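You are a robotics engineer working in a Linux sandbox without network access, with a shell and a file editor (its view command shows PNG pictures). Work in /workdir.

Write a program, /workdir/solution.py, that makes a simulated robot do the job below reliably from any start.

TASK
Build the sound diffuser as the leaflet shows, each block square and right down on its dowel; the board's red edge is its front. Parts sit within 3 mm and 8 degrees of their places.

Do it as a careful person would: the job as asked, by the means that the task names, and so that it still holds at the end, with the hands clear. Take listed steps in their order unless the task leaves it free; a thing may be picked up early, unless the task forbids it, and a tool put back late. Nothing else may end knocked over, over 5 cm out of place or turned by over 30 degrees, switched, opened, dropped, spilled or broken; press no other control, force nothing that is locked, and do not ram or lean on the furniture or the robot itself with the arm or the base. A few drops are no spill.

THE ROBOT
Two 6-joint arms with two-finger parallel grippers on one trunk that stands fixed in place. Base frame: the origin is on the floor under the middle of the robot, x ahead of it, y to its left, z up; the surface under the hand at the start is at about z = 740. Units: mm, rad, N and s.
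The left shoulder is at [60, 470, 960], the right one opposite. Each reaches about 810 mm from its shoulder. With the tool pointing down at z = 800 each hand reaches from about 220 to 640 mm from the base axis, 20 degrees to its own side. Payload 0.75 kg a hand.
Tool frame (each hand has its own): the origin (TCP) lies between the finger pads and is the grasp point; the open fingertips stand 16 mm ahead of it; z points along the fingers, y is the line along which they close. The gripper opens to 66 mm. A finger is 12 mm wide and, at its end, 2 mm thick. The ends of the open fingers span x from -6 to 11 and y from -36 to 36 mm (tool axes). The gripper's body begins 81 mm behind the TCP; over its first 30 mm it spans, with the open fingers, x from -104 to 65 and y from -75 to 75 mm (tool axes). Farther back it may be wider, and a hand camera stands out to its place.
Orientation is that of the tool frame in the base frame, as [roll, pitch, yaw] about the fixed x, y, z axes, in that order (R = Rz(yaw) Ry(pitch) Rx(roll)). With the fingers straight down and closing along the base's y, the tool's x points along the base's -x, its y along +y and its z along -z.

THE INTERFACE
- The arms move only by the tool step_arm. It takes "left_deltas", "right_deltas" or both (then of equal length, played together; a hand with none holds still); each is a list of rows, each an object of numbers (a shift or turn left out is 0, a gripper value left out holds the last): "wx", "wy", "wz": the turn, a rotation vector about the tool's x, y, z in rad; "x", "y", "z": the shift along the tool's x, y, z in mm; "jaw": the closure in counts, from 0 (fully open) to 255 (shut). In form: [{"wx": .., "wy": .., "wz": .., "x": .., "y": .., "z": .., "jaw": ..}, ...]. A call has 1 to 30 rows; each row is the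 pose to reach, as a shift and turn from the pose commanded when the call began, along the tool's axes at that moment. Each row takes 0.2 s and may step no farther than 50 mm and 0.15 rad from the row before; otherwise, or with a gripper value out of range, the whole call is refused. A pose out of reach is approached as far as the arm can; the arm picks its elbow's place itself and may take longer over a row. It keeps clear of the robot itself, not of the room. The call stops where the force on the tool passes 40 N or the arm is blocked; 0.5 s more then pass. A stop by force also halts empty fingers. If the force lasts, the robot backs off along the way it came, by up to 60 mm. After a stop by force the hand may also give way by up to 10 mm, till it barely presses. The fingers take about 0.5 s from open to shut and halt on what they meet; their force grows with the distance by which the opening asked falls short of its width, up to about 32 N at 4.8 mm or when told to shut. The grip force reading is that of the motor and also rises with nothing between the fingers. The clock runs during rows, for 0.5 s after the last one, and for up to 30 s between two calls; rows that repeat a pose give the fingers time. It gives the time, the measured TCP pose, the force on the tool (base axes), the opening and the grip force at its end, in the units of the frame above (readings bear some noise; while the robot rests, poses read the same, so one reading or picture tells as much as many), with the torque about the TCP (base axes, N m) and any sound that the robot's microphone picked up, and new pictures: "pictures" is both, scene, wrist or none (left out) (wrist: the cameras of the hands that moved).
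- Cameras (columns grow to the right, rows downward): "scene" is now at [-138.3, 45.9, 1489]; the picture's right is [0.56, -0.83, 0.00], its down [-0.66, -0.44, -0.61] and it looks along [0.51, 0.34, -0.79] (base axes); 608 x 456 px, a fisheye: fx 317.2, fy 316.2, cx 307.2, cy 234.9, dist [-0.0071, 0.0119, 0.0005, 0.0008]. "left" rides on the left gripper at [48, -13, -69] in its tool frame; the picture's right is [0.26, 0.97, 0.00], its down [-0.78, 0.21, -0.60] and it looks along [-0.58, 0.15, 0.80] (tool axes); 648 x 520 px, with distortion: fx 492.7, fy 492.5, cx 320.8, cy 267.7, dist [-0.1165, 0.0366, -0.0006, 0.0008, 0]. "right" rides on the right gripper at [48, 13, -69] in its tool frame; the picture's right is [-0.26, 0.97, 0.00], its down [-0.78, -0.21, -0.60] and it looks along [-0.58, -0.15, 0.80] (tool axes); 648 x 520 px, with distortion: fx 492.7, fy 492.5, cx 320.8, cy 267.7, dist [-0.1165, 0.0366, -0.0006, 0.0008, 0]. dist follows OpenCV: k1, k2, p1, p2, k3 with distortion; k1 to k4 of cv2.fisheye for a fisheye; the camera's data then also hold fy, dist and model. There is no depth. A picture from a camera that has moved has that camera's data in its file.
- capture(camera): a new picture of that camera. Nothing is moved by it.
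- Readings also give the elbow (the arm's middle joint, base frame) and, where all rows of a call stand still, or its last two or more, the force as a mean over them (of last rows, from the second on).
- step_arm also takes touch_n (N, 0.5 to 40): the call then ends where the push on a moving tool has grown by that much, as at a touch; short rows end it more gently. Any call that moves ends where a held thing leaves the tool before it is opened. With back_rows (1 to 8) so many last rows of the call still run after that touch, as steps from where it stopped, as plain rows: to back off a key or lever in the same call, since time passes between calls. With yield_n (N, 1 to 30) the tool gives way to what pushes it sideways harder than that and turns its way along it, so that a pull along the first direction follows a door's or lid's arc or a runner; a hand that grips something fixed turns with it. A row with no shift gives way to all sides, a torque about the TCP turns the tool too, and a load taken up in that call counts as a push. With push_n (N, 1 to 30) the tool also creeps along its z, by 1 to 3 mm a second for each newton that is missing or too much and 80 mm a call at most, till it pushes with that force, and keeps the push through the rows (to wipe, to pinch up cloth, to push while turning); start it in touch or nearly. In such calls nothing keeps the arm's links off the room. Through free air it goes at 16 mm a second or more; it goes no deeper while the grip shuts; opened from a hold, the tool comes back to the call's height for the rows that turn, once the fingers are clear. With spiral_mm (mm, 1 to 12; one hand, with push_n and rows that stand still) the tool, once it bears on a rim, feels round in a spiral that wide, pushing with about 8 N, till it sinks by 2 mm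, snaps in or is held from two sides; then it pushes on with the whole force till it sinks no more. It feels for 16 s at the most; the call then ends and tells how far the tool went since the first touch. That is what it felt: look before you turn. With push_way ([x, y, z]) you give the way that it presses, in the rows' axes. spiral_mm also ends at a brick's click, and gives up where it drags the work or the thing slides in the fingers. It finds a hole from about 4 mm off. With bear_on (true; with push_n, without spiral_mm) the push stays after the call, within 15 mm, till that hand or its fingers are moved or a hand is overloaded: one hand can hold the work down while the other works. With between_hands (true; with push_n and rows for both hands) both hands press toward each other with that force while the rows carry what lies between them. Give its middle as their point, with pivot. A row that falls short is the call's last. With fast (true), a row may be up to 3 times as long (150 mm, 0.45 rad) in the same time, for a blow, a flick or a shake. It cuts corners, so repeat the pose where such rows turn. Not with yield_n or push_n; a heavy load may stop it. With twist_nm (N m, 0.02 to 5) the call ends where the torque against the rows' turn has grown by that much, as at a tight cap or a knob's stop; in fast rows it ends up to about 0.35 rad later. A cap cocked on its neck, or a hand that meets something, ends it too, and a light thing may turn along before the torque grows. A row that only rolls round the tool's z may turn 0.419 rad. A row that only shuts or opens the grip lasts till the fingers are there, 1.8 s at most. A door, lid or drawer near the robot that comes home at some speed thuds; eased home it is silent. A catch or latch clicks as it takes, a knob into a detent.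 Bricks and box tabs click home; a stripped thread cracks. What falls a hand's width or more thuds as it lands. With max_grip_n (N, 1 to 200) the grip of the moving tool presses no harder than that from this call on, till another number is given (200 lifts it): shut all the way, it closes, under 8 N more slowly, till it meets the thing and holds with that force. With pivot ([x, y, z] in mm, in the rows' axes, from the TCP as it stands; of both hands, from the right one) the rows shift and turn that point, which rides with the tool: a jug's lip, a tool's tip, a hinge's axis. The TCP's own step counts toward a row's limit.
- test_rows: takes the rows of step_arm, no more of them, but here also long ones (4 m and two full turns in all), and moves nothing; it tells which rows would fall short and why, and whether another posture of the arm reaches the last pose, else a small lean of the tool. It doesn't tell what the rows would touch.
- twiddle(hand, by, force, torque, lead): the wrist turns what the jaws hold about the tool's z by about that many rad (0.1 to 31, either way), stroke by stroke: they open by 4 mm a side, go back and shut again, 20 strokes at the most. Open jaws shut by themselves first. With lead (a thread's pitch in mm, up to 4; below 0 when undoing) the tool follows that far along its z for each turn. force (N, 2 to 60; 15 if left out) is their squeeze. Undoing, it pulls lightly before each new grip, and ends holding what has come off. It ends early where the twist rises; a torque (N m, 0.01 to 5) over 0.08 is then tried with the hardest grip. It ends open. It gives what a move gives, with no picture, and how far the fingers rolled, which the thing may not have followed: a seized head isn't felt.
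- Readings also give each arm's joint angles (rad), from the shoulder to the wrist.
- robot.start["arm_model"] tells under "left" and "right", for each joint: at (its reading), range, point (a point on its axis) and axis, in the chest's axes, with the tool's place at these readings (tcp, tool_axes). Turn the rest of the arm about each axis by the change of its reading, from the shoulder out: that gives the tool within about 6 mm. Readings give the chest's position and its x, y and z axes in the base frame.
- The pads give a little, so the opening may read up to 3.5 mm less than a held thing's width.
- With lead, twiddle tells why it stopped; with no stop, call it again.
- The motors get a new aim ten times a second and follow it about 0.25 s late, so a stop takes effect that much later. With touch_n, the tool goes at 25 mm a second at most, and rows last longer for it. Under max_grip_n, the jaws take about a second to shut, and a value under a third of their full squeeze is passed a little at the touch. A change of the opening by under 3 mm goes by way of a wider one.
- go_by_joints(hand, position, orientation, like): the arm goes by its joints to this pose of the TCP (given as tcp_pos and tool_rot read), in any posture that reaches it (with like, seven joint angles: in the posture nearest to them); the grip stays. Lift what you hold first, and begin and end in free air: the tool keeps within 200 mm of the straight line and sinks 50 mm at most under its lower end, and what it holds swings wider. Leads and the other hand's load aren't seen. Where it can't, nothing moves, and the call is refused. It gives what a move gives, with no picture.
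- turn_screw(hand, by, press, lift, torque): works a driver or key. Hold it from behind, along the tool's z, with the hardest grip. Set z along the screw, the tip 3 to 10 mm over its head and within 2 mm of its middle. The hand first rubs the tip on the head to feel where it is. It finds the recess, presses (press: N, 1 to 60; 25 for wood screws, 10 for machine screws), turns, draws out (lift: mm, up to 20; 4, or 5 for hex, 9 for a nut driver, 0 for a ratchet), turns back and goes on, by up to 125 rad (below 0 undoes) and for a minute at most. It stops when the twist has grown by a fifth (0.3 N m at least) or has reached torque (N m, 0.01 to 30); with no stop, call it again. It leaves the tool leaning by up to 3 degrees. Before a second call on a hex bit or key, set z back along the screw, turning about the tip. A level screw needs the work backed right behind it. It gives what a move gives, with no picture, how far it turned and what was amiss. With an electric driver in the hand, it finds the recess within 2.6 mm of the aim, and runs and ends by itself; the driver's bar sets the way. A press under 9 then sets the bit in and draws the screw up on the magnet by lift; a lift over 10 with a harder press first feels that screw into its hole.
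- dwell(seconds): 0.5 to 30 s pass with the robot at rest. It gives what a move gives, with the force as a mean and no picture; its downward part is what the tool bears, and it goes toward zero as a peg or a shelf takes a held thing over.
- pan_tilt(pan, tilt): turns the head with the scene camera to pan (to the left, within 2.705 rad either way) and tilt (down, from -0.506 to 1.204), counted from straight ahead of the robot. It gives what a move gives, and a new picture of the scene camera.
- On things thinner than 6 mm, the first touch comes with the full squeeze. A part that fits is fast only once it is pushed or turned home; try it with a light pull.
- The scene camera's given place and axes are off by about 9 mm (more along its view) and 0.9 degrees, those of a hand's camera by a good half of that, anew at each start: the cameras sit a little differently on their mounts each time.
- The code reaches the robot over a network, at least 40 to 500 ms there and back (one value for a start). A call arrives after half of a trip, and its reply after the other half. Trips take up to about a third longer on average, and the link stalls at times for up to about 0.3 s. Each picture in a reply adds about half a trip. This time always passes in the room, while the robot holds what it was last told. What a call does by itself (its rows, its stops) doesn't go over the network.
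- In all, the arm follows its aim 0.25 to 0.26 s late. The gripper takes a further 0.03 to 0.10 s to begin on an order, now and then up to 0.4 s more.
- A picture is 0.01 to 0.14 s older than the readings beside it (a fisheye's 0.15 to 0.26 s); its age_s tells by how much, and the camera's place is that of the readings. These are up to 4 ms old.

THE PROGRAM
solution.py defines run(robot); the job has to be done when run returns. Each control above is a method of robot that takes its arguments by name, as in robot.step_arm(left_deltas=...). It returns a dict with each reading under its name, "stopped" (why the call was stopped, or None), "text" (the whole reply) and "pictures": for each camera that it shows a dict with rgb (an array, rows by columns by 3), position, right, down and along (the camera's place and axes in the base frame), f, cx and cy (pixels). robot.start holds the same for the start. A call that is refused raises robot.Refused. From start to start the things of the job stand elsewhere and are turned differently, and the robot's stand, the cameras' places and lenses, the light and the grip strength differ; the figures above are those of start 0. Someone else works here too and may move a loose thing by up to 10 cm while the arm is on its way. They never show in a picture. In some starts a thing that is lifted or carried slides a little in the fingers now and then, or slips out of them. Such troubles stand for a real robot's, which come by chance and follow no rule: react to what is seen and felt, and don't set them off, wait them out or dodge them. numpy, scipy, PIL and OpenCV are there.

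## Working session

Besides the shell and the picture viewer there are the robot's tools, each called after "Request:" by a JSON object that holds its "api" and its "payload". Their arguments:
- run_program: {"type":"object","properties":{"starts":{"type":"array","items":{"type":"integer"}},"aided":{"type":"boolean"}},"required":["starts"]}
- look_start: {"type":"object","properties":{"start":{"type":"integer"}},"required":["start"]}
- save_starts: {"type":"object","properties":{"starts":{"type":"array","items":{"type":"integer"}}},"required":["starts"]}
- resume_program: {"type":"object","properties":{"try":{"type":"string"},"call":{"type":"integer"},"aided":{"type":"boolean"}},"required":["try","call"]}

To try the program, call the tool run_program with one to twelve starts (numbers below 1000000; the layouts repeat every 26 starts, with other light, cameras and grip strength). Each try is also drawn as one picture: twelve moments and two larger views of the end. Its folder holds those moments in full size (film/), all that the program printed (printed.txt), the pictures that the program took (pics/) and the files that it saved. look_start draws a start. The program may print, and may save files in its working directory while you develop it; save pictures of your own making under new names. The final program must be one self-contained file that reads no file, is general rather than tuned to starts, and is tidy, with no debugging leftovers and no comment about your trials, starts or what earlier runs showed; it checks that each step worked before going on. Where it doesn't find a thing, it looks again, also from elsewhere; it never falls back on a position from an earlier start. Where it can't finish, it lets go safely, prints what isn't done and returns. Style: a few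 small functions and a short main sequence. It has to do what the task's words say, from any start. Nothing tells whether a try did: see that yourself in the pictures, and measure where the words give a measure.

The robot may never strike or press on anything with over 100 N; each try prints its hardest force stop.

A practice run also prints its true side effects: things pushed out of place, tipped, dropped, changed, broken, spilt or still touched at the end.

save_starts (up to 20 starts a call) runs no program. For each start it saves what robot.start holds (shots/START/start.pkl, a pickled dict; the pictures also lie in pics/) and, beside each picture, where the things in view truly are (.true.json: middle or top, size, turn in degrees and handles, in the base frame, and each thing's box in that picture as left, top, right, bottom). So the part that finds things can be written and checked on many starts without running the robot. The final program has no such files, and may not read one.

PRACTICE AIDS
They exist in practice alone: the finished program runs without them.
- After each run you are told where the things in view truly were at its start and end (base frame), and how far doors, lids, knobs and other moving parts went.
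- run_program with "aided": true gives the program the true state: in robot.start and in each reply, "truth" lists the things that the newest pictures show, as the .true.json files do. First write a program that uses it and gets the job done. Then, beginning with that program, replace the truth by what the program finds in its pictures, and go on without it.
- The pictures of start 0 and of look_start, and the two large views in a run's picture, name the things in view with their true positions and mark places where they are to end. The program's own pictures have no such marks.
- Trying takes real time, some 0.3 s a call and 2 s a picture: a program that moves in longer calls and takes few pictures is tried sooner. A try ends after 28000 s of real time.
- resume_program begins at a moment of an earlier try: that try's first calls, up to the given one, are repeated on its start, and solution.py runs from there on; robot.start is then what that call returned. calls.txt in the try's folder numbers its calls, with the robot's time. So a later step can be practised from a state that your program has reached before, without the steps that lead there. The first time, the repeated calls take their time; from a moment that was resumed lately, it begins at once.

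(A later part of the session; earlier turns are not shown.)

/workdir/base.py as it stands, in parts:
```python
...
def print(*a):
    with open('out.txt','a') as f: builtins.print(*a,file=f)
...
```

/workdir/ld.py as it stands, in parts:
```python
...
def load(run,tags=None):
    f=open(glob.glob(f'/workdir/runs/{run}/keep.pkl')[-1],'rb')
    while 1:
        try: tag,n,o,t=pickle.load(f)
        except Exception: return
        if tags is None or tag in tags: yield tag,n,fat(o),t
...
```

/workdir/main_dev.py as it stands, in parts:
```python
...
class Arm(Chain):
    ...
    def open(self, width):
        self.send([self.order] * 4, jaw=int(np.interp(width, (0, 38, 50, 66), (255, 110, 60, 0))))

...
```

```bash
cd /workdir && cat src/c_view.py src/d_find.py
```

```text
# ---------------------------------------------------------------- pictures

WORK_AREA = ((200.0, 790.0), (-270.0, 500.0))
# The lamp's shade: the height of its mouth, and its radius at several depths.
SHADE_HEIGHT, SHADE = 1301.0, ((0, 84), (25, 67), (50, 52), (85, 40), (116, 25))


class Picture:
    """A picture with its lens and the camera's pose."""

    def __init__(self, picture):
        self.lens, self.grey = picture, None
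        self.pose = shift(*picture["position"])
        self.pose[:3, :3] = np.c_[picture["right"], picture["down"], picture["along"]]
        self.clear = np.pad(np.ones(np.subtract(self.rgb.shape[:2], 8), np.uint8), 4)

    @property
    def rgb(self):
        return np.asarray(self.lens["rgb"], np.float32)

    @property
    def eye(self):
        return self.pose[:3, 3]

    def colours(self):
        """For each kind of block, the pixels that have its colour."""
        grey = table_grey([self]) if self.grey is None else self.grey
        red, green, blue = cv2.split(np.log((cv2.GaussianBlur(self.rgb, (0, 0), 1.2) / grey + 0.02)))
        warm, yellow = red - green, green - blue
        masks = {"cream": (yellow > 0.17) & (warm < 0.75 * yellow) & (warm > -0.05),
                 "orange": (warm > 0.48) & (yellow > 0.5 * warm),
                 "teal": warm < -0.22,
                 "brown": (warm > 0.14) & (warm < 0.5) & (abs(yellow - 0.85 * warm) < 0.5 * warm)}
        masks["shadow"] = masks["cream"] & (green < -0.7)
        return {kind: mask.astype(np.uint8) for kind, mask in masks.items()}

    def project(self, points, pose=None):
        local = carry(inv(self.pose if pose is None else pose), points)
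        flat = local[..., :2] / np.maximum(local[..., 2:], 1)
        radius, k = norm(flat, axis=-1, keepdims=True) + 1e-9, self.lens["dist"]
        if self.lens["model"] == "fisheye":
            angle = np.arctan(radius)
            flat = flat / radius * angle * np.polyval(np.r_[k[::-1], 1], angle ** 2)
        else:
            square, skew = np.minimum(radius, 1.5) ** 2, np.array([k[3], k[2]])
            flat = (flat * (np.polyval([k[4], k[1], k[0], 1], square) + 2 * (flat @ skew)[..., None])
                    + square * skew)
        return flat * [self.lens["f"], self.lens["fy"]] + [self.lens["cx"], self.lens["cy"]]

    def at(self, image, points):
        return pixels(image, self.project(points))

    def shows(self, points, boxes=(), margin=1.5):
        seen = self.at(self.clear, points) > 0.99
        for box in boxes:
            seen &= ~box.hides(self.eye, points, margin)
        return seen


class View(Picture):
    """A picture from a hand's camera."""

    def __init__(self, arm, picture):
        super().__init__(picture)
        self.arm, self.readings, self.width = arm, arm.readings(), arm.read("width")
        self.frame, self.load = self.clear, arm.load
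        self.locate()

    def locate(self):
        """Places the camera, and masks the fingers and their load, by the arm's calibration."""
        self.pose = self.arm.corrected(*self.readings) @ self.arm.mount
        self.grey, self.clear = self.arm.grey, self.frame.copy()
        shapes = [[outer[1] + 900 * unit(outer[0] - outer[1]), outer[1], inner[0],
                   inner[0] + 900 * unit(inner[1] - inner[0])]
                  for outer, _, inner in self.project(finger_edges(self.width), self.arm.mount)]
        shapes += [self.project(self.load.surface(), self.arm.mount)] if self.load else []
        for shape in map(cv2.convexHull, map(np.int32, shapes)):
            cv2.fillPoly(self.clear, [shape], 0)
            cv2.polylines(self.clear, [shape], True, 0, 12)


def pixels(image, places):
    """The image's values at pixel places of any shape; zero outside of it."""
    flat = np.clip(places.reshape(-1, 2), -9, 9999).astype(np.float32)
    rows = np.pad(flat, ((0, 512 - len(flat) % 512), (0, 0))).reshape(-1, 512, 2)
    values = cv2.remap(image, rows, None, cv2.INTER_LINEAR).reshape((-1,) + image.shape[2:])
    return values[:len(flat)].reshape(places.shape[:-1] + image.shape[2:])


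def plane(z, step):
    return lattice(*(np.arange(*span, step) for span in WORK_AREA), [z])[:, :, 0]


def table_grey(pictures):
    grid = lattice(np.arange(310, 680, 10), np.arange(-70, 390, 10), [TABLE]).reshape(-1, 3)
    rgb = np.vstack([each.at(cv2.blur(each.rgb, (5, 5)), grid[each.shows(grid)]) for each in pictures]) + 1
    return np.median(rgb / rgb[:, 1:2], axis=0) * np.median(rgb[:, 1])


def along_edges(edges, count):
    """Points spread along each edge, with the edge's direction at each."""
    part = ((np.arange(count) + 0.5) / count)[:, None]
    points = edges[:, None, 0] * (1 - part) + edges[:, None, 1] * part
    return points.reshape(-1, 3), np.repeat(unit(edges[:, 1] - edges[:, 0]), count, 0)


def find_edges(rgb, places, normals, span, mask=None):
    """Seeks an edge along each normal, if given one where the mask ends. Gives offsets and contrasts."""
    offsets = np.arange(-span - 5, span + 5.1, 0.5)
    grid = (places[:, None, None] + offsets[:, None, None] * normals[:, None, None]
            + np.arange(-4, 5)[:, None] * (normals[:, ::-1] * [-1, 1])[:, None, None])
    grid = np.clip(grid, 0, np.subtract(rgb.shape[1::-1], 1))
    profile = pixels(rgb, grid).mean(2)
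    slope = (ndimage.gaussian_filter1d(profile, 2, axis=1, order=1)
             / (ndimage.gaussian_filter1d(profile, 12, axis=1) + 6))
    shade = slope.mean(2)
    contrast = 7 * np.sqrt(shade ** 2 + 4 * ((slope - shade[..., None]) ** 2).sum(2))
    peaks = (contrast == ndimage.maximum_filter1d(contrast, 3, axis=1)) & (abs(offsets) <= span)
    if mask is not None:
        window = np.r_[[1] * 8, [0] * 13] / 8
        inside, outside = (ndimage.correlate1d(pixels(mask, grid).mean(2), each, mode="nearest")
                           for each in (window, window[::-1]))
        peaks &= inside - outside * (contrast < 0.25) > 0.55
    best = np.maximum((contrast * peaks / (1 + (offsets / span) ** 2)).argmax(1), 1)
    rows = np.arange(len(best))
    before, here, after = (contrast[rows, best + k] for k in (-1, 0, 1))
    fine = np.clip((before - after) / np.minimum(before - 2 * here + after, -1e-9), -1, 1) / 4
    return offsets[best] + fine, here * peaks[rows, best]


def dowel_heads(picture, guesses, span):
    """Centres each guess on a bright disc within span. Gives the points and which were found."""
    bright = picture.rgb @ np.float32([0.6, 1, -0.6]) + 6
    ticks = np.arange(-span - 7, span + 7.1, 0.5)
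    patch = lattice(ticks, ticks, [0])[:, :, 0]
    values = ndimage.gaussian_filter(picture.at(bright, guesses[:, None, None] + patch), (0, 4, 4))
    values *= norm(patch, axis=2) <= span
    points = guesses + patch.reshape(-1, 3)[values.reshape(len(guesses), -1).argmax(1)]
    patch = patch[norm(patch, axis=2) < 7]
    radius = norm(patch, axis=1)
    for _ in range(3):
        values = picture.at(bright, points[:, None] + patch)
        values /= np.maximum(np.median(values[:, radius < 2], axis=1, keepdims=True), 1)
        weights = np.clip((values - 0.55) / 0.15, 0, 1) * (radius < 5.5)
        points = points + weights @ patch / np.maximum(weights.sum(1, keepdims=True), 1)
    area = weights.sum(1) / 4
    return points, (area > 28) & (area < 64)


def find_board(picture):
    """The board's pose and its dowels' heads, by the dowels' pattern and the red edge, or None."""
    grid = plane(TABLE + DOWEL_HEADS[0, 2], 2)
    bright = np.log(picture.at(picture.rgb @ np.float32([0.6, 1, -0.6]), grid).clip(0) + 12)
    ring = abs(np.hypot(*np.mgrid[-5:6, -5:6]) - 4.5) < 0.5
    spots = ndimage.gaussian_filter(bright, 0.8) - ndimage.percentile_filter(bright, 85, footprint=ring)
    heads = grid[(spots == ndimage.maximum_filter(spots, 9)) & (spots > 0.15) & picture.shows(grid)]
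    strip = lattice(np.arange(-70, 71, 20), np.arange(-95, -74, 2), [BOARD_SIZE[2]])[:, :, 0]
    best, most = None, 8
    for a, b in itertools.permutations(heads, 2):
        if abs(norm(b - a) - 2 * PITCH) > 9:
            continue
        for dowel in DOWEL_HEADS[[0, 1, 4, 5, 8, 9, 12]]:
            pose = shift(*a) @ turn("z", heading(b - a)) @ shift(*-dowel)
            apart = norm(carry(pose, DOWEL_HEADS)[:, None] - heads, axis=2)
            score = np.clip(1 - (apart.min(1) / 14) ** 2, 0, 1).sum()
            if score > most:
                rgb = picture.at(picture.rgb, carry(pose, strip)) + 5
                if np.sum((rgb[..., 0] / rgb[..., 1]).max(1) > 1.6) >= 4:
                    best, most = (pose, heads[apart.argmin(1)], apart.min(1) < 12), score
    return best


def find_lamp(picture, slack):
    """Points on and left of the lamp over the left elbow, or None. Its height may look off by slack."""
    angles = np.arange(0, 360, 7.5) * DEG
    circle = np.c_[0 * angles, np.cos(angles), np.sin(angles)]
    rings = [carry(turn("y", -7.5 * DEG) @ shift(depth), radius * circle) for depth, radius in SHADE]
    blue = np.log(picture.rgb[..., 2] + 10)
    slope = np.sqrt(ndimage.gaussian_gradient_magnitude(blue, picture.lens["f"] / 230))
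    middle, yaw = np.array([300.0, 410.0, SHADE_HEIGHT]), 43 * DEG
    for step, count in ((4, 28), (1, 8)):
        ticks, tries = np.arange(-count, count + 1) * step, []
        places = middle + lattice(ticks, ticks, ticks[abs(ticks) <= slack]).reshape(-1, 1, 3)
        for way in yaw + np.arange(-5, 6) * step * DEG:
            scores = picture.at(slope, places + carry(turn("z", way), rings[0][::min(step, 2)])).mean(1)
            tries.append((scores.max(), places[scores.argmax(), 0], way))
        score, middle, yaw = max(tries, key=operator.itemgetter(0))
    note("lamp", middle, round(yaw / DEG, 1), round(score, 2))
    pole = lattice([150], [-50], np.arange(-500, 20, 10)).reshape(-1, 3)
    lamp = carry(shift(*middle[:2], SHADE_HEIGHT) @ turn("z", yaw), np.vstack(rings + [pole])[::2])
    return np.vstack([lamp + [0, left, 0] for left in (0, 40, 80)]) if score > 0.25 else None


# ---------------------------------------------------------------- calibration

def sight_board(view):
    """The camera's pose in the board's frame, if nearly all dowels are in the picture."""
    found = find_board(view)
    if found is None or found[2].sum() < 13:
        return None
    heads, good = dowel_heads(view, found[1], 2)
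    good &= found[2]
    if good.sum() < 10:
        return None
    guess, seen = inv(found[0]) @ view.pose, view.project(heads[good])
    fit = least_squares(lambda step: (view.project(DOWEL_HEADS[good], nudge(guess, step)) - seen).ravel(),
                        np.zeros(6), loss="soft_l1", f_scale=0.2, x_scale=[1] * 3 + [0.003] * 3)
    return nudge(guess, fit.x) if np.median(abs(fit.fun)) < 0.3 else None


def sight_fingers(views):
    """Finds the open fingers, which stay put from view to view. Gives a measure of a mount's misfit."""
    view, rgb = views[0], np.mean([view.rgb for view in views], axis=0)
    points, ways = along_edges(finger_edges(WIDE_OPEN).reshape(-1, 2, 3), 10)
    slope = ndimage.gaussian_gradient_magnitude(np.log(rgb.sum(2) + 20), 3)
    ticks = np.arange(-18, 18.1, 1.2)
    shifts = lattice(ticks, ticks, ticks).reshape(-1, 1, 3)
    score = np.sqrt(pixels(slope, view.project(points - shifts, view.arm.bracket))).sum(1)
    mount = shift(*shifts[score.argmax(), 0]) @ view.arm.bracket

    def misfit(trial):
        return ((view.project(points, trial) - places) * normals).sum(1)[good] - offsets[good]

    for span in (10, 5, 3):
        places = view.project(points, mount)
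        normals = unit(view.project(points + 0.1 * ways, mount) - places)[:, ::-1] * [-1, 1]
        offsets, contrast = find_edges(rgb, places, normals, span)
        good = (contrast > 0.15) & (pixels(view.frame, places) > 0.99)
        mount = shift(*least_squares(lambda step: misfit(shift(*step) @ mount), np.zeros(3),
                                     loss="soft_l1").x) @ mount
    return misfit


def calibrate(arms, views, board_pose):
    """Fits both arms' errors and the board's pose to the views. Gives the board."""
    sights = [(view, sight) for view in views if (sight := sight_board(view)) is not None]
    if any(sum(view.arm is arm for view, _ in sights) < 4 for arm in arms):
        raise Trouble("the board shows in too few pictures")
    fingers = [sight_fingers([view for view in views if view.arm is arm]) for arm in arms]
    spread = np.r_[np.tile(ERROR_SPREAD, len(arms)), 50, 50, 0.2]
    heads = shift(z=DOWEL_HEADS[0, 2])

    def adopt(values):
        for arm, errors in zip(arms, np.split((values * spread)[:-3], len(arms))):
            arm.adopt(errors)
        x, y, yaw = (values * spread)[-3:]
        return nudge(board_pose, [x, y, 0, 0, 0, yaw])

    def misfit(values):
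        board = adopt(values)
        parts = [gap(board @ heads, view.arm.corrected(*view.readings) @ view.arm.mount @ inv(sight) @ heads)
                 / np.repeat([0.3, 0.08 * DEG], 3) for view, sight in sights]
        return np.concatenate(parts + [measure(arm.mount) for arm, measure in zip(arms, fingers)] + [values])

    fit = least_squares(misfit, np.zeros(len(spread)), loss="soft_l1", f_scale=2.5, max_nfev=25, ftol=1e-4)
    board = Box("board", adopt(fit.x), BOARD_SIZE)
    for view in views:
        view.locate()
    note("calibrated", len(sights), len(views), fit.nfev, np.round(fit.fun[:6 * len(sights)].reshape(-1, 6).std(0), 2), np.round(np.median(abs(fit.fun[6 * len(sights):-len(spread)])), 2), np.round(fit.x, 1), board.middle, heading(board.pose[:, 0]) / DEG)
    if np.median(abs(fit.fun[:6 * len(sights)])) > 2:
        adopt(0 * fit.x)
        raise Trouble("the pictures of the board do not agree")
    return board


def viewpoints(arm, point, rolls, ranges, swings):
    """Tool poses from which the point shows between the fingertips, the steepest first."""
    slant = np.arctan2(*(arm.bracket - PINCH)[[0, 2], 3] * [1, -1])
    for lean, swing, roll, distance in itertools.product(range(0, 50, 7), swings, rolls, ranges):
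        sight = pointing(heading(point - arm.shoulder) + swing * DEG, lean * DEG)
        pose = (shift(*point) @ sight @ shift(z=-distance) @ turn("z", -arm.sign * roll * DEG)
                @ turn("x", -arm.sign * 8 * DEG) @ turn("y", slant) @ inv(PINCH))
        if pose[2, 3] > TABLE + 165 and 240 < pose[0, 3] < 610 and arm.reaches(pose, 3):
            if pose[2, 2] < -0.65 and np.all(abs(arm.inverse(pose)[[3, 5]]) < [1.0, 2.4]):
                yield pose


def varied(arm, poses, count):
    """So many of the poses, with postures as unlike as can be."""
    joints = np.array([arm.inverse(pose) for pose in poses]) * [3, 3, 2, 1, 1.5, 1]
    chosen = [0]
    while len(chosen) < min(count, len(poses)):
        chosen.append(norm(joints[:, None] - joints[chosen], axis=2).min(1).argmax())
    return [poses[k] for k in sorted(chosen, key=lambda k: joints[k, 5])]


# ---------------------------------------------------------------- finding the blocks

# How far a fit may move a thing, in mm and rad.
ON_TABLE = np.array([10, 10, 0.01, 1e-4, 1e-4, 0.3])
CLOSE_BY = np.array([2, 2, 1.5, 1e-4, 1e-4, 0.02])
BARELY = np.array([2, 2, 0.1, 1e-4, 1e-4, 0.006])
ON_DOWEL = np.array([0.7, 0.7, 4, 1e-4, 1e-4, 0.05])
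ANYHOW = np.array([10, 10, 10, 0.3, 0.3, 0.3])
IN_HAND = np.array([3, 0.3, 3, 0.005, 0.04, 0.005])


def trace(view, box, things, span):
    """Points on the box's visible outline, their normals, and how many mm off the picture has them."""
    points, ways, normals = box.outline(view.eye)
    seen = view.shows(points, but(things, box))
    points, ways, normals = points[seen], ways[seen], normals[seen]
    places = view.project(points)
    across = unit(view.project(points + 0.1 * ways) - places)[:, ::-1] * [-1, 1]
    scale = ((view.project(points + 0.1 * normals) - places) * across).sum(1) * 10
    reach = max(2, round(span * view.lens["f"] / norm(box.middle - view.eye)))
    offsets, contrast = find_edges(view.rgb, places, across * np.sign(scale)[:, None], reach,
                                   view.colours.get(box.kind))
    offsets /= abs(scale)
    good = (contrast > 0.08) & view.shows(points + offsets[:, None] * normals)
    return points, normals, np.where(good, offsets, np.inf)


def robust_step(rows, offsets, prior, spread, scale):
    """The step that best explains the offsets, held toward the prior; far-off ones count little."""
    good = np.isfinite(offsets)
    rows, offsets, step = rows[good], offsets[good], np.zeros(len(spread))
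    for width in (scale, scale / 2, scale / 3, scale / 4):
        weighted = rows.T / (1 + ((offsets - rows @ step) / width) ** 2) ** 2 / (1.2 * width) ** 2
        step = np.linalg.solve(weighted @ rows + np.diag(spread ** -2.0),
                               weighted @ offsets + prior / spread ** 2)
    return step


def fit(views, boxes, things, spread, spans=(6, 3, 1.5), axes=np.eye(3)):
    """Moves the boxes, all as one, onto their outlines in the views. Tells which points match."""
    guess, axes = boxes[0].frame, np.kron(np.eye(2), axes)
    for span in spans:
        traces = [trace(view, box, things, span) for view in views for box in boxes]
        points, normals, offsets = map(np.concatenate, zip(*traces))
        frame, rows = boxes[0].frame, np.c_[normals, np.cross(points - boxes[0].middle, normals)] @ axes
        step = robust_step(rows, offsets, gap(frame, guess) @ axes, spread, span)
        for box in boxes:
            box.pose = nudge(frame, axes @ step) @ inv(frame) @ box.pose
    return abs(offsets - rows @ step) < 0.6 * span


def share(matches):
    return matches.sum() / max(len(matches), 12)


def refuted(matches):
    return np.sum(~matches) > max(0.55 * len(matches), 15)


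def best_views(views, block, things, count=5):
    showing = [view for view in views if view.shows(block.middle, things)]
    return sorted(showing, key=lambda view: unit(block.middle - view.eye)[2])[:count]


def resting(kind, x, y, yaw, lying):
    pose = shift(x, y, TABLE) @ turn("z", yaw)
    if lying:
        pose = pose @ shift(-HEIGHT[kind] / 2, 0, SIDE / 2) @ turn("y", np.pi / 2)
    return Box(kind, pose)


def likely_blocks(views, kind, lying):
    """Blocks of this kind wherever the views agree on a top face of its colour and size."""
    length, height = (HEIGHT[kind], SIDE) if lying else (SIDE, HEIGHT[kind])
    grid, votes, voters = plane(TABLE + height, 2), 0.0, 0.2
    for view in views:
        top, foot = view.project(grid), view.project(grid - [0, 0, height - 4])
        solid = np.uint8(sum(view.colours.values()) >= view.clear)
        own = pixels(view.colours[kind] & view.clear, top)
        votes = votes + own * (1 - pixels(1 - solid, foot))
        voters = voters + pixels(view.clear, top) * (1 - 0.7 * (pixels(solid, top) > own))
    agreed, scores, yaws = np.float32(votes / voters), [], np.arange(0, 180 if lying else 90, 6) * DEG
    ticks = np.arange(-int(length / 4) - 12, int(length / 4) + 13) * 2
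    for yaw in yaws:
        beyond = (abs(carry(turn("z", -yaw), lattice(ticks, ticks, [0])[:, :, 0]))
                  - [length / 2, SIDE / 2, SIDE]).max(2)
        inside, around = beyond < -1, abs(beyond - 4) < 3
        scores.append(cv2.filter2D(agreed, -1, inside / inside.sum() - around / around.sum()))
    best = np.max(scores, axis=0)
    peaks = (best == ndimage.maximum_filter(best, 17)) & (best > 0.35)
    return [resting(kind, x, y, yaw, lying)
            for (x, y, _), yaw in zip(grid[peaks], yaws[np.argmax(scores, axis=0)[peaks]])]


def seek_board(views, board, riders):
    """The motion of the board after which the tops of the things on it best have their colours."""
    ticks, tries = np.arange(-120, 121, 4), []
    shifts = lattice(ticks, ticks, [0]).reshape(-1, 1, 3)
    face = lattice((-0.6, 0.6), (-0.6, 0.6), [1]).reshape(-1, 3)
    for yaw in np.arange(-45, 46, 3) * DEG:
        spin = board.pose @ turn("z", yaw) @ inv(board.pose)
        tops = [carry(spin @ box.frame, face * box.half) for box in riders]
        score = sum((view.at(view.colours[box.kind], top + shifts).sum(1)
                     for view in views for box, top in zip(riders, tops)), np.zeros(len(shifts)))
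        score = ndimage.gaussian_filter(score.reshape(len(ticks), -1), 1)
        tries.append((score.max(), shift(*shifts[score.argmax(), 0]) @ spin))
    return max(tries, key=operator.itemgetter(0))[1]


def find_tumbled(views, kind, known, ground):
    """A block of this kind that lies anyhow, on or against other things; or None."""
    corner, step = np.r_[ground.min(0) - 50, TABLE], 6
    grid = lattice(*map(np.arange, corner, np.r_[ground.max(0) + 50, TABLE + 170], [step] * 3))
    likely = sum(view.at(view.colours[kind] & view.clear, grid) for view in views) > 1
    likely[likely] = distances(grid[likely], known).min(0) > 1
    seen = np.array([view.shows(grid[likely], known) for view in views])
    coloured = np.array([view.at(view.colours[kind], grid[likely]) for view in views])
    agreed = np.zeros(likely.shape)
    agreed[likely] = ((seen * coloured).sum(0) / (seen.sum(0) + 0.5)) ** 2
    middle = grid.reshape(-1, 3)[ndimage.gaussian_filter(agreed, 2, mode="constant").argmax()]
    body = lattice((-1, 1), (-1, 1), (-1, 0, 1)).reshape(-1, 3) * (Box(kind, None).half - 3)
    chance, found = np.random.default_rng(0), []
    for _ in range(8):
        frame = shift(*middle)
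        for far, wide in ((12, 2.0), (7, 0.4), (4, 0.2), (2, 0.1)):
            steps = chance.normal(0, np.repeat([far, wide], 3), (6000, 6))
            points = Rotation.from_rotvec(steps[:, 3:]).as_matrix() @ frame[:3, :3] @ body.T
            points += (frame[:3, 3] + steps[:, :3] - corner)[..., None]
            score = ndimage.map_coordinates(agreed, points.swapaxes(0, 1) / step, order=1).sum(1)
            frame = nudge(frame, steps[score.argmax()])
        block = Box(kind, frame @ shift(z=-HEIGHT[kind] / 2))
        if showing := best_views(views, block, known, 8):
            found.append((share(fit(showing, [block], known, ANYHOW, (10, 8, 6, 4, 3, 2))), block))
    note("tumbled", kind, middle, [round(each[0], 2).item() for each in found])
    best, block = max(found, key=operator.itemgetter(0), default=(0, None))
    return block if best > 0.5 else None


def kinds(blocks):
    return collections.Counter(block.kind for block in blocks)


def find_blocks(views, known, wanted):
    """Blocks of the wanted kinds that stand or lie flat on the table, besides the known things."""
    found = []

    def score(block):
        showing = best_views(views, block, known + found)
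        if not showing or distances(block.middle, known + found).min() < 10:
            return 0
        return share(fit(showing, [block], known + found, ON_TABLE, (6, 3, 2)))

    likely = [block for kind in wanted for lying in (False, True)
              for block in likely_blocks(views, kind, lying)]
    for block in sorted(likely, key=score, reverse=True):
        note("candidate", block.kind, block.upright, block.middle, round(score(block), 2))
        if block.kind in wanted - kinds(found) and score(block) > 0.55:
            found.append(block)
    return found


def is_reversed(views, block, things):
    """Whether the block's hole, a spot of light and shade, shows at its head rather than at its foot."""
    ticks, evidence = np.arange(-9, 10), 0.0
    for view, end in itertools.product(views, (1, -1)):
        points = carry(block.frame, lattice(ticks, ticks, [end * block.half[2]])[:, :, 0])
        facing = end * unit(view.eye - points[9, 9]) @ block.pose[:3, 2]
        if facing > 0.3 and view.shows(points, but(things, block)).all():
            face = ndimage.gaussian_filter(np.log(view.at(view.rgb, points).sum(2) + 10), 1.2)[3:-3, 3:-3]
            note("hole", block.kind, block.middle.round(), end, round(facing, 2), round(np.ptp(face), 2)) if np.ptp(face) > 0.5 or abs(block.pose[2, 2]) < 0.7 else 0
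            evidence += end * facing * np.clip(np.ptp(face) - 0.2 - 0.4 * facing, -0.3, 0.3)
    return evidence > 0
```

```bash
cd /workdir && cat dev.py seg.sh rp.sh calls.py ld.py ed.py; ls runs | tail -12; ls runs/025_start1052
```

```text
import sys; sys.path.insert(0,'/workdir')
import pickle,time,shutil,traceback,copy,numpy as np,cv2
import main_dev as M
np.set_printoptions(suppress=True,linewidth=250,precision=2)
import os,re
DROPS=float(open("/workdir/drops.txt").read())
class Rec:
    def __init__(s,robot): s.robot=robot; s.start=robot.start; s.Refused=robot.Refused; s.log=[]; s.n=0; s.t=0; s.truth=None; s.drop=None
    def __getattr__(s,k):
        f=getattr(s.robot,k)
        def g(**kw):
            if k=='step_arm' and s.drop is not None and s.side+'_deltas' in kw:
                (key,rows),=kw.items()
                if s.drop>=len(rows): s.drop-=len(rows)
                else:
                    f(**{key:rows[:s.drop+1]}); f(**{key:[dict(jaw=90)]*3+[dict(jaw=255)]*3}); s.drop=None; s.n+=3
                    r=dict(s.robot.dwell(seconds=1)); r['stopped']='practice drop'; M.note('DROP',r[key[:-6]+'tcp_pos']); return r
            r=f(**kw); s.n+=1; s.t=r.get('time',s.t); s.truth=r.get('truth',s.truth)
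            s.log.append((k,kw,{a:b for a,b in r.items() if a!='pictures'}))
            ex=[l for l in r['text'].split('\n') if l.split(':')[0] not in r and l!='taken']
            if ex or r.get('stopped') or 'sound' in r['text']: M.note('REPLY',k,ex,r.get('stopped'),[l for l in r['text'].split('\n') if 'sound' in l])
            return r
        return g
def slim(o):
    if isinstance(o,M.Arm): c=M.Chain(o.name); c.adopt(o.errors.copy()); c.lamp=o.lamp; c.grey=o.grey; c.lamp_margin=o.lamp_margin; return c
    if isinstance(o,M.View): return dict(view=1,arm=slim(o.arm),readings=o.readings,width=o.width,pose=o.pose.copy(),lens={k:v for k,v in o.lens.items() if k!='rgb'},png=cv2.imencode('.png',o.rgb.astype(np.uint8))[1],sight=getattr(o,'sight',None),load=copy.deepcopy(o.load))
    if isinstance(o,(list,tuple)): return [slim(x) for x in o]
    return copy.deepcopy(o)
def run(robot):
    shutil.copy('/workdir/main_dev.py','main_used.py')
    r=Rec(robot); f=open('out.txt','w'); K=open('keep.pkl','wb'); t0=time.time()
    def note(*a): print(f'[{r.n} {r.t:.0f}s]',*a,file=f,flush=True)
    def keep(tag,o):
        if tag=='board' and len(o[0])>3: return
        pickle.dump((tag,r.n,slim(o),r.truth),K); K.flush()
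    M.note=note; M.keep=keep; M.REC=r
    note("cwd",os.getcwd())
    if DROPS and int((re.findall(r"start(\d+)",os.getcwd()) or [0])[-1])>=1000:
        rng=np.random.default_rng(); put=M.put; take=M.take; op=M.Arm.open
        def open2(arm,w):
            r.drop=None; op(arm,w)
            if w==0 and rng.random()<DROPS: r.drop=int(rng.integers(5,35)); r.side=arm.name
        M.Arm.open=open2
    try: M.run(r)
    except Exception: note(traceback.format_exc()); print('CRASH',traceback.format_exc()[-120:])
    finally:
        note('real',round(time.time()-t0),'cpu',round(time.process_time())); pickle.dump(r.log,open('rec.pkl','wb'))
#!/bin/bash
# seg.sh run from to [exclude regex]
awk -v a=$2 -v b=$3 '{n=substr($1,2)+0} n>=a&&n<=b' runs/$1/out.txt | grep -vE "${4:-candidate}" | sed -E 's/ +/ /g; s/ [0-9]+s\]//; s/\[ ?//g' | cut -c1-170
#!/bin/bash
# only eventful moves
python3 rep.py "$@" | sed -E 's/array//g; s/\[[0-9]+ [0-9]+s\] //g; s/ ?down\[[^]]*\]//g; s/REPLY step_arm[^T]*TROUBLE/TROUBLE/g; s/: the held thing left[^S)]*/ LEFT /g; s/ ?slide[0-3]\[ ?-?[0-5] +-?[0-5] +-?[0-3]\]//g; s/ (load|board)0.[678][0-9]?//g; s/ board0.0//g; s/ settle(9|1[0-3])//g; s/ sway[0-8]([ )])/\1/g; s/ moved[34]//g; s/\(@[0-9]+\)//g; s/ [COTBcotb][lr]?[0-9]+ / /g; s/ [COTBcotb][lr]?[0-9]+ / /g; s/ [COTBcotb][lr]?[0-9]+ / /g; s/ [COTBcotb][lr]?[0-9]+ / /g; s/ [COTBcotb][lr]?[0-9]+ / /g; s/the (left|right) arm: stopped in //g' | cut -c1-1800
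import pickle,sys,numpy as np
np.set_printoptions(suppress=True,linewidth=220,precision=2)
L=pickle.load(open(f'runs/{sys.argv[1]}/rec.pkl','rb')); a=sys.argv[2]
t0,t1=float(sys.argv[3]),float(sys.argv[4])
for i,(k,kw,r) in enumerate(L):
    if t0<=r.get('time',-1)<=t1: print(i+1,r['time'],k,[(x[0],len(v)) for x,v in kw.items() if 'deltas' in x],r[a+'_tcp_pos'],np.delete(r[a+'_joint angles'],2),r[a+'_width'],r[a+'_finger_force'],r[a+'_ft_force'],[l[:230] for l in r['text'].split('\n') if 'reach' in l or 'sound' in l or 'stop' in l])
import sys,pickle,glob,json,cv2,numpy as np
sys.path.insert(0,'/workdir')
import main_dev as M
from main_dev import *
np.set_printoptions(suppress=True,linewidth=220,precision=2)
M.note=lambda *a: None
M.keep=lambda *a: None
def fat(o):
    if isinstance(o,dict) and o.get('view'):
        v=M.View.__new__(M.View); pic=dict(o['lens']); pic['rgb']=cv2.imdecode(o['png'],1)
        M.Picture.__init__(v,pic); v.arm,v.readings,v.width,v.sight=o['arm'],o['readings'],o['width'],o['sight']; v.frame=v.clear; v.load=o.get('load'); v.arm.grey=getattr(v.arm,'grey',None); fat(v.arm); v.locate(); v.kept=o['pose']; return v
    if isinstance(o,M.Chain): o.adopt(np.r_[o.errors,np.zeros(40)][:len(M.ERROR_SPREAD)])
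    if isinstance(o,list): return [fat(x) for x in o]
    return o
def load(run,tags=None):
    f=open(glob.glob(f'/workdir/runs/{run}/keep.pkl')[-1],'rb')
    while 1:
        try: tag,n,o,t=pickle.load(f)
        except Exception: return
        if tags is None or tag in tags: yield tag,n,fat(o),t
KIND={'short cream block':'cream','orange block':'orange','teal block':'teal','tall brown block':'brown'}
def tbox(t):
    p=shift(t['centre'][0],t['centre'][1],t['foot_top_z'][0])@turn('z',t['yaw']*DEG)
    return Box(KIND[t['name']],p) if t['name'] in KIND else Box('board',p,BOARD_SIZE) if 'board' in t['name'] else Box(t['name'],p,tuple(t['size']))
def layout(s):
    T={}
    for c in ['scene','left','right']:
        for t in json.load(open(f'/workdir/shots/{s%26}/pics/000_{c}.true.json'))['things']: T[(t['name'],tuple(t['centre']))]=t
    B=[tbox(t) for t in T.values()]
    return [b for b in B if b.kind=='board'][0],[b for b in B if b.kind in HEIGHT]
def save(name,rgb): cv2.imwrite(f'/workdir/v/{name}.png',np.clip(rgb,0,255).astype(np.uint8)[...,::-1] if rgb.ndim==3 else np.clip(rgb,0,255).astype(np.uint8))
def tile(ims,cols):
    ims=list(ims)
    while len(ims)%cols: ims.append(ims[0]*0)
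    return np.vstack([np.hstack(ims[i:i+cols]) for i in range(0,len(ims),cols)])
def survey(run):
    _,_,(arms,views,board),_=next(load(run,('survey',)))
    for a in arms:
        mine=[v for v in views if v.arm.name==a.name]; a.grey=table_grey(mine)
        for v in mine: v.arm=a; v.locate()
    return arms,views,board
def draw(v,boxes,sc=1,gamma=.6,others=()):
    im=np.ascontiguousarray(cv2.resize(255*(v.rgb/255)**gamma,None,fx=sc,fy=sc,interpolation=cv2.INTER_AREA if sc<1 else cv2.INTER_CUBIC))
    for b in boxes:
        P=b.outline(v.eye)[0] if b.kind!='board' else carry(b.pose,DOWEL_HEADS)
        P=P[v.shows(P,[o for o in list(boxes)+list(others) if o is not b and o.kind!='board'],0)]
        for u in v.project(P): cv2.circle(im,tuple((((u+.5)*sc-.5)*16).round().astype(int)),16,(0,255,0),-1,cv2.LINE_AA,4)
    return np.ascontiguousarray(im[::-1,::-1]) if isinstance(v,M.View) else im
def dtrace(v,boxes,things,span=2,sc=1,mask=False):
    im=255*(v.rgb/255)**.7
    if mask: im[...,2]+=70*v.colours[boxes[0].kind]
    im=np.ascontiguousarray(cv2.resize(im,None,fx=sc,fy=sc,interpolation=cv2.INTER_AREA))
    for b in boxes:
        P,N,O=trace(v,b,things,span); g=np.isfinite(O)
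        for u,ok,o in zip(v.project(P+np.where(g,O,0)[:,None]*N),g,O): cv2.circle(im,tuple((((u+.5)*sc-.5)*16).round().astype(int)),20,((0,255,0) if abs(o)<.6 else (255,255,0)) if ok else (255,0,0),-1,cv2.LINE_AA,4)
    return np.ascontiguousarray(im[::-1,::-1])
def edit(path,*pairs):
    s=open(path).read()
    for a,b in pairs:
        assert a in s,(path,a)
        s=s.replace(a,b)
    open(path,'w').write(s)
def between(path,a,b,new):
    s=open(path).read(); i=s.index(a); j=s.index(b,i) if b else len(s); open(path,'w').write(s[:i]+new+s[j:])
024_start237
024_start238
024_start239
024_start244
025_start1040
025_start1042
025_start1045
025_start1047
025_start1052
025_start1055
025_start1060
025_start1065
calls.txt
film
film.png
keep.pkl
main_used.py
out.txt
pics
printed.txt
rec.pkl
solution.py
```

```bash
cd /workdir && ./seg.sh 025_start1052 205 240 | head -50; python3 - <<'E'
import pickle
L=pickle.load(open('/workdir/runs/025_start1052/rec.pkl','rb'))
for i in range(212,232):
    k,kw,r=L[i]
    print(i+1,k,r.get('time'),r.get('left_tcp_pos'),r.get('right_tcp_pos'),r.get('left_width'),r.get('right_width'),r.get('left_ft_force'))
E
```

```text
205 load 1.0 37.2 0.1 -0.09 0.03] 2
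206 sway -1.52 0.92 1. ] -6.3 8. 2.2]
207 lower 0 0.99 -1.08 0.65] -4.7 5.1 6. ]
209 load 1.0 37.2 -0.11 0.06 0.2 ] 2
215 board 1.0 0.82 -0.75 -0. -0.3 ] 348
215 seated 1.0 0.0 0.21 -0.24 0.03] 22 cream
215 MOVE cream left (array(369., -52., 753.]), 6, 2.5, 60.0), (array(527., 96., 771.]), 6, 4.3, 52.0)] True
218 pre 1.0 -0.01 -0.66 0. ]
222 hover 1.0 0.37 0.11 1.33 -0.02] 78
223 settle 0.78 -0.2 4.9 ] -0.35 -0.4 -0.06]
224 settle -0.13 0.27 -2.28] 0.15 0.51 0.09]
225 down -0.37 -0.1 -1.59]
229 load 0.98 36.9 -1.85 -6.17 -0.65] 2
229 TROUBLE the cream block hangs by its edge
229 MOVE cream left unload None
229 TROUBLE there is no room to put a block down
229 MOVE cream left unload None
229 TROUBLE there is no room to put a block down
229 MOVE cream left unload None
229 TROUBLE there is no room to put a block down
229 MOVE cream left unload None
229 TROUBLE there is no room to put a block down
229 MOVE cream left unload None
229 TROUBLE there is no room to put a block down
229 MOVE cream left unload None
229 TROUBLE there is no room to put a block down
229 MOVE cream left unload None
229 TROUBLE there is no room to put a block down
229 MOVE cream left unload None
229 TROUBLE there is no room to put a block down
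229 MOVE cream left unload None
229 TROUBLE there is no room to put a block down
229 MOVE cream left unload None
233 real 615 cpu 72
213 step_arm 494.6 [574.2, 94.9, 965.2] [215.7, -283.3, 1000.8] 66.0 51.1 [11.3, -8.1, 1.9]
214 dwell 495.8 [574.2, 95.0, 965.4] [215.7, -283.3, 1000.8] 66.0 51.1 [10.7, -6.7, 1.4]
215 capture None None None None None None
216 step_arm 500.7 [365.0, -43.4, 923.0] [215.7, -283.3, 1000.9] 66.0 51.1 [6.7, -7.4, -0.6]
217 dwell 502.0 [364.9, -43.4, 923.0] [215.7, -283.3, 1000.9] 66.0 51.1 [7.0, -8.5, 1.5]
218 capture None None None None None None
219 step_arm 504.4 [364.5, -43.4, 922.7] [215.7, -283.3, 1000.9] 60.1 51.1 [5.1, -7.7, 0.3]
220 step_arm 511.4 [369.3, -53.8, 797.2] [215.6, -283.4, 1001.1] 60.1 51.1 [2.0, -3.2, 1.7]
221 dwell 512.7 [369.3, -53.4, 796.7] [215.6, -283.4, 1001.1] 60.1 51.1 [1.1, -2.8, 2.7]
222 capture None None None None None None
223 step_arm 515.5 [369.8, -54.3, 793.8] [215.6, -283.4, 1001.1] 60.1 51.1 [0.6, -2.8, 1.0]
224 step_arm 517.8 [369.2, -53.8, 786.5] [215.6, -283.4, 1001.1] 60.1 51.1 [2.0, -2.3, 1.5]
225 step_arm 519.4 [368.9, -54.0, 760.2] [215.6, -283.4, 1001.2] 60.1 51.1 [1.1, -1.2, 2.2]
226 step_arm 521.5 [368.1, -52.4, 755.5] [215.6, -283.4, 1001.2] 36.9 51.1 [-4.6, 8.0, 1.3]
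227 step_arm 523.3 [368.0, -53.5, 781.0] [215.6, -283.4, 1001.2] 36.9 51.1 [-0.9, 1.8, -2.9]
228 dwell 524.6 [368.1, -53.9, 781.9] [215.6, -283.4, 1001.2] 36.9 51.1 [0.2, 1.0, -3.6]
229 capture None None None None None None
230 step_arm 547.0 [225.6, 281.0, 999.3] [215.9, -283.4, 1001.5] 36.9 51.1 [2.5, -4.6, 2.2]
231 go_by_joints 548.0 [225.0, 282.3, 996.4] [215.9, -283.4, 1001.5] 36.9 51.1 [2.0, -2.6, 2.9]
232 step_arm 549.4 [224.4, 282.9, 995.8] [215.9, -283.4, 1001.5] 36.9 51.1 [1.7, -2.4, 0.4]
```

```bash
cd /workdir && ./seg.sh 025_start1045 1985 2060 "candidate|hole" | head -70
```

```text
1999 board 0.79 0.27 -0.07 0.01 0.07] 4955
1999 seated 0.97 0.1 0.11 -0.06 -1.23] 71 cream
1999 seated 0.95 0.3 -0.01 0.07 -0.16] 84 cream
1999 seated 1.0 0.1 0.18 -0.2 -0.3 ] 51 cream
1999 seated 1.0 0.6 0.09 -0.15 -0.84] 79 orange
1999 seated 0.87 0.2 0.03 0.01 -0.03] 67 orange
1999 seated 1.0 0.2 0.21 0.09 0.22] 72 orange
1999 seated 1.0 3.2 0.09 0.16 -0.48] 80 teal
1999 seated 0.99 1.2 0.27 -0.22 0.38] 72 teal
1999 seated 0.99 0.3 -0.17 -0.29 -1.69] 81 teal
1999 seated 1.0 0.1 0.07 -0.16 -0.76] 52 brown
1999 seated 1.0 0.2 0.23 -0.13 -0.6 ] 94 teal
1999 seated 0.99 0.2 0.14 -0.14 -0.83] 69 cream
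1999 seated 0.99 0.5 -0.07 0.4 -1.57] 95 brown
2002 STOCK 2 13 ('brown', array(344., -8., 790.]), array(0., 0., -1.])), ('brown', array(280., 342., 759.]), array(0.99, 0.11, -0. ]))]
2002 MOVE brown left (array(280., 342., 759.]), 24, 3.0, 60.0), (array(560., 174., 790.]), 66, 7.8, 60.0)] False
2009 pre 1.0 0.01 -0.23 0. ]
2013 hover 0.82 0.41 -0.12 0.33 0.02] 100
2014 settle -0.75 0.39 -1.22] 0.04 0.15 0.07]
2015 down -1.44 0.16 -1.02]
2019 load 0.82 37.2 3.02 0.06 -0.08] 2
2021 REPLY step_arm ] stopped in row 5 (left hand): the arm was blocked; the commanded pose is now the measured one ]
2021 TROUBLE the left arm: stopped in row 5 (left hand): the arm was blocked; the commanded pose is now the measured one
2021 MOVE brown left unload (array(560., 174., 790.]), 66, 5.5, 0)]
2022 REPLY step_arm ] stopped in row 3 (left hand): the arm was blocked (upper arm on something outside); the commanded pose is now the measured one ]
2022 TROUBLE the left arm: stopped in row 3 (left hand): the arm was blocked (upper arm on something outside); the commanded pose is now the measured one
2022 MOVE brown left unload (array(560., 174., 790.]), 66, 5.1, 0)]
2025 load 0.92 37.2 -3.51 -1.48 -0.04] 2
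2026 settle 3.6 -2.17 13.42] -0.45 -1.28 -0.04]
2027 settle 0.6 0.26 2.82] 0.06 -0.29 0.08]
2028 lower 49 0.54 -0.41 1.59] -6.3 1.7 1.5]
2029 lower 42 -0.31 -0.43 1.45] -6.3 0.9 1.7]
2030 lower 35 -0.63 -0.71 1.64] -7. 1.5 1.1]
2031 lower 28 -0.3 -0.57 2.31] -6.9 1.1 1. ]
2032 lower 21 -0.61 -0.84 2.51] -7.4 1.8 2.2]
2033 lower 14 0.1 -0.09 1.57] -6.8 1.3 1.8]
2034 lower 5 -0.31 -0.07 2.44] -6.7 1.4 2.8]
2035 lower 0 -0.51 0.3 0.32] -6.4 2.4 5.2]
2037 load 0.89 37.2 -0.14 0.02 -0.04] 2
```

```bash
cd /workdir && grep -n "TROUBLE\|DROP\|lamp" runs/025_start1045/out.txt | cut -c1-170; python3 - <<'E'
import pickle,numpy as np
np.set_printoptions(suppress=True,linewidth=220,precision=2)
L=pickle.load(open('/workdir/runs/025_start1045/rec.pkl','rb'))
for i,(k,kw,r) in enumerate(L):
    if r.get('stopped') or (i+1<len(L) and L[i+1][2].get('stopped')):
      if 'left_tcp_pos' in r: print(i+1,k,r.get('time'),[(x[0],len(v)) for x,v in kw.items() if 'deltas' in x],r.get('left_tcp_pos'),np.delete(r['left_joint angles'],2),r['left_elbow'],r.get('left_ft_force'),(r.get('stopped') or '')[:90])
E
```

```text
2:[3 6s] lamp [ 254.  466. 1291.] 34.0 0.43
4:[146 326s] lamp [ 258.  466. 1302.] 38.0 0.36
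80:[224 489s] DROP [366.2, 316.4, 852.7]
81:[224 489s] TROUBLE the left arm: practice drop
160:[396 871s] DROP [353.5, 244.0, 897.2]
161:[396 871s] TROUBLE the left arm: practice drop
400:[850 1813s] DROP [443.8, 291.8, 940.9]
401:[850 1813s] TROUBLE the left arm: practice drop
492:[1047 2220s] DROP [459.4, 159.5, 982.2]
493:[1047 2220s] TROUBLE the left arm: practice drop
525:[1168 2501s] DROP [422.8, 175.3, 976.5]
526:[1168 2501s] TROUBLE the left arm: practice drop
558:[1291 2806s] TROUBLE the brown block slipped out
560:[1292 2807s] TROUBLE the left arm: stopped in row 1 (right hand): the held thing left the tool; the commanded pose is now the measured one
607:[1449 3165s] DROP [409.5, 193.7, 938.8]
608:[1449 3165s] TROUBLE the left arm: practice drop
664:[1578 3479s] DROP [429.1, 347.6, 905.4]
665:[1578 3479s] TROUBLE the left arm: practice drop
709:[1687 3753s] TROUBLE no block for the next dowel can be reached
813:[1901 4224s] TROUBLE the brown block stands on its head
853:[2021 4522s] TROUBLE the left arm: stopped in row 5 (left hand): the arm was blocked; the commanded pose is now the measured one
856:[2022 4527s] TROUBLE the left arm: stopped in row 3 (left hand): the arm was blocked (upper arm on something outside); the commanded pose is now the measured one
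912:[2156 4818s] DROP [481.3, 151.1, 978.2]
913:[2156 4818s] TROUBLE the left arm: practice drop
963:[2281 5132s] DROP [452.5, 291.3, 955.1]
964:[2281 5132s] TROUBLE the left arm: practice drop
1064:[2511 5639s] TROUBLE the left arm: stopped in row 9 (left hand): the arm was blocked (upper arm on something outside); the commanded pose is now the measured one
1067:[2512 5644s] TROUBLE the left arm: stopped in row 7 (left hand): the arm was blocked (upper arm on something outside); the commanded pose is now the measured one
1070:[2513 5649s] TROUBLE the left arm: stopped in row 7 (left hand): the arm was blocked (upper arm on something outside); the commanded pose is now the measured one
1073:[2514 5655s] TROUBLE the left arm: stopped in row 7 (left hand): the arm was blocked (upper arm on something outside); the commanded pose is now the measured one
1076:[2515 5660s] TROUBLE the left arm: stopped in row 6 (left hand): the arm was blocked (upper arm on something outside); the commanded pose is now the measured one
1079:[2516 5666s] TROUBLE the left arm: stopped in row 7 (left hand): the arm was blocked (upper arm on something outside); the commanded pose is now the measured one
1082:[2517 5671s] TROUBLE the left arm: stopped in row 7 (left hand): the arm was blocked (upper arm on something outside); the commanded pose is now the measured one
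1085:[2518 5677s] TROUBLE the left arm: stopped in row 7 (left hand): the arm was blocked (upper arm on something outside); the commanded pose is now the measured one
1088:[2519 5682s] TROUBLE the left arm: stopped in row 7 (left hand): the arm was blocked (upper arm on something outside); the commanded pose is now the measured one
1091:[2520 5688s] TROUBLE the left arm: stopped in row 7 (left hand): the arm was blocked (upper arm on something outside); the commanded pose is now the measured one
1277 step_arm 2807.2 [('l', 3)] [216.3, 286.0, 1002.1] [ 0.85 -0.35  2.13  0.02  1.39  0.26] [28.1, 506.0, 1262.0] [2.1, -2.6, 2.0] stopped in row 1 (right hand): the held thing left the tool; the commanded pose is now the
1999 step_arm 4520.4 [('l', 30)] [558.8, 185.6, 944.9] [ 0.3   0.47  1.57  1.14  0.75 -1.81] [241.0, 413.9, 1200.1] [-5.7, 1.7, -0.4] 
2000 step_arm 4522.1 [('l', 7)] [559.3, 182.5, 918.8] [ 0.23  0.68  1.38  1.24  1.11 -1.92] [290.1, 417.0, 1155.0] [6.9, -1.0, -2.5] stopped in row 5 (left hand): the arm was blocked; the commanded pose is now the measured 
2001 step_arm 4526.8 [('l', 5)] [558.6, 184.2, 912.5] [ 0.23  0.67  1.42  1.23  1.06 -1.92] [286.1, 417.0, 1159.2] [-4.6, 0.3, -0.7] stopped in row 3 (left hand): the arm was blocked (upper arm on something outside); the co
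2484 step_arm 5638.9 [('l', 30)] [385.7, 350.9, 878.9] [0.28 0.66 1.42 0.13 1.89 0.56] [282.0, 406.0, 1160.0] [7.9, -2.9, -3.1] stopped in row 9 (left hand): the arm was blocked (upper arm on something outside); the co
2485 step_arm 5643.6 [('l', 30)] [381.6, 352.3, 901.8] [0.27 0.66 1.39 0.16 2.   0.57] [282.8, 409.2, 1161.0] [2.5, -1.7, -0.4] stopped in row 7 (left hand): the arm was blocked (upper arm on something outside); the co
2486 step_arm 5649.3 [('l', 30)] [373.0, 348.1, 913.6] [0.3  0.66 1.38 0.13 2.07 0.65] [280.0, 401.1, 1160.8] [-3.7, 0.9, -2.5] stopped in row 7 (left hand): the arm was blocked (upper arm on something outside); the co
2487 step_arm 5655.1 [('l', 30)] [369.9, 346.4, 923.8] [0.32 0.66 1.36 0.11 2.13 0.73] [278.9, 397.2, 1160.0] [-3.0, -0.4, -1.8] stopped in row 7 (left hand): the arm was blocked (upper arm on something outside); the co
2488 step_arm 5659.9 [('l', 29)] [371.4, 345.6, 924.5] [0.34 0.66 1.35 0.08 2.13 0.81] [277.9, 393.0, 1159.9] [-2.5, 0.8, -2.6] stopped in row 6 (left hand): the arm was blocked (upper arm on something outside); the co
2489 step_arm 5665.6 [('l', 27)] [370.3, 344.0, 919.6] [0.37 0.66 1.36 0.03 2.1  0.92] [275.0, 386.1, 1161.1] [2.6, -0.9, -4.5] stopped in row 7 (left hand): the arm was blocked (upper arm on something outside); the co
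2490 step_arm 5671.1 [('l', 25)] [369.1, 343.6, 922.1] [ 0.39  0.66  1.36 -0.01  2.12  1.  ] [273.0, 381.0, 1160.0] [-3.4, 0.7, -1.3] stopped in row 7 (left hand): the arm was blocked (upper arm on something outside); the co
2491 step_arm 5676.6 [('l', 23)] [368.9, 344.4, 918.9] [ 0.41  0.66  1.37 -0.05  2.1   1.1 ] [271.0, 376.9, 1161.0] [-0.2, 0.2, -3.0] stopped in row 7 (left hand): the arm was blocked (upper arm on something outside); the co
2492 step_arm 5681.9 [('l', 21)] [367.8, 344.5, 920.1] [ 0.44  0.66  1.37 -0.09  2.11  1.17] [269.0, 372.0, 1159.9] [-2.3, 0.8, -2.3] stopped in row 7 (left hand): the arm was blocked (upper arm on something outside); the co
2493 step_arm 5687.9 [('l', 20)] [369.3, 345.0, 923.2] [ 0.45  0.66  1.36 -0.13  2.12  1.23] [268.1, 369.0, 1161.0] [2.1, 0.0, -3.9] stopped in row 7 (left hand): the arm was blocked (upper arm on something outside); the co
2494 step_arm 5693.6 [('l', 20)] [368.9, 343.5, 923.5] [ 0.48  0.65  1.37 -0.17  2.11  1.28] [263.7, 364.9, 1162.0] [-5.1, 1.7, -2.3] stopped in row 7 (left hand): the arm was blocked (upper arm on something outside); the co
2495 step_arm 5695.6 [('l', 27)] [362.3, 338.5, 920.0] [ 0.49  0.65  1.39 -0.16  2.1   1.18] [261.9, 361.0, 1161.8] [-3.5, 1.2, -1.5] stopped in row 7 (left hand): the arm was blocked (upper arm on something outside); the co
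```

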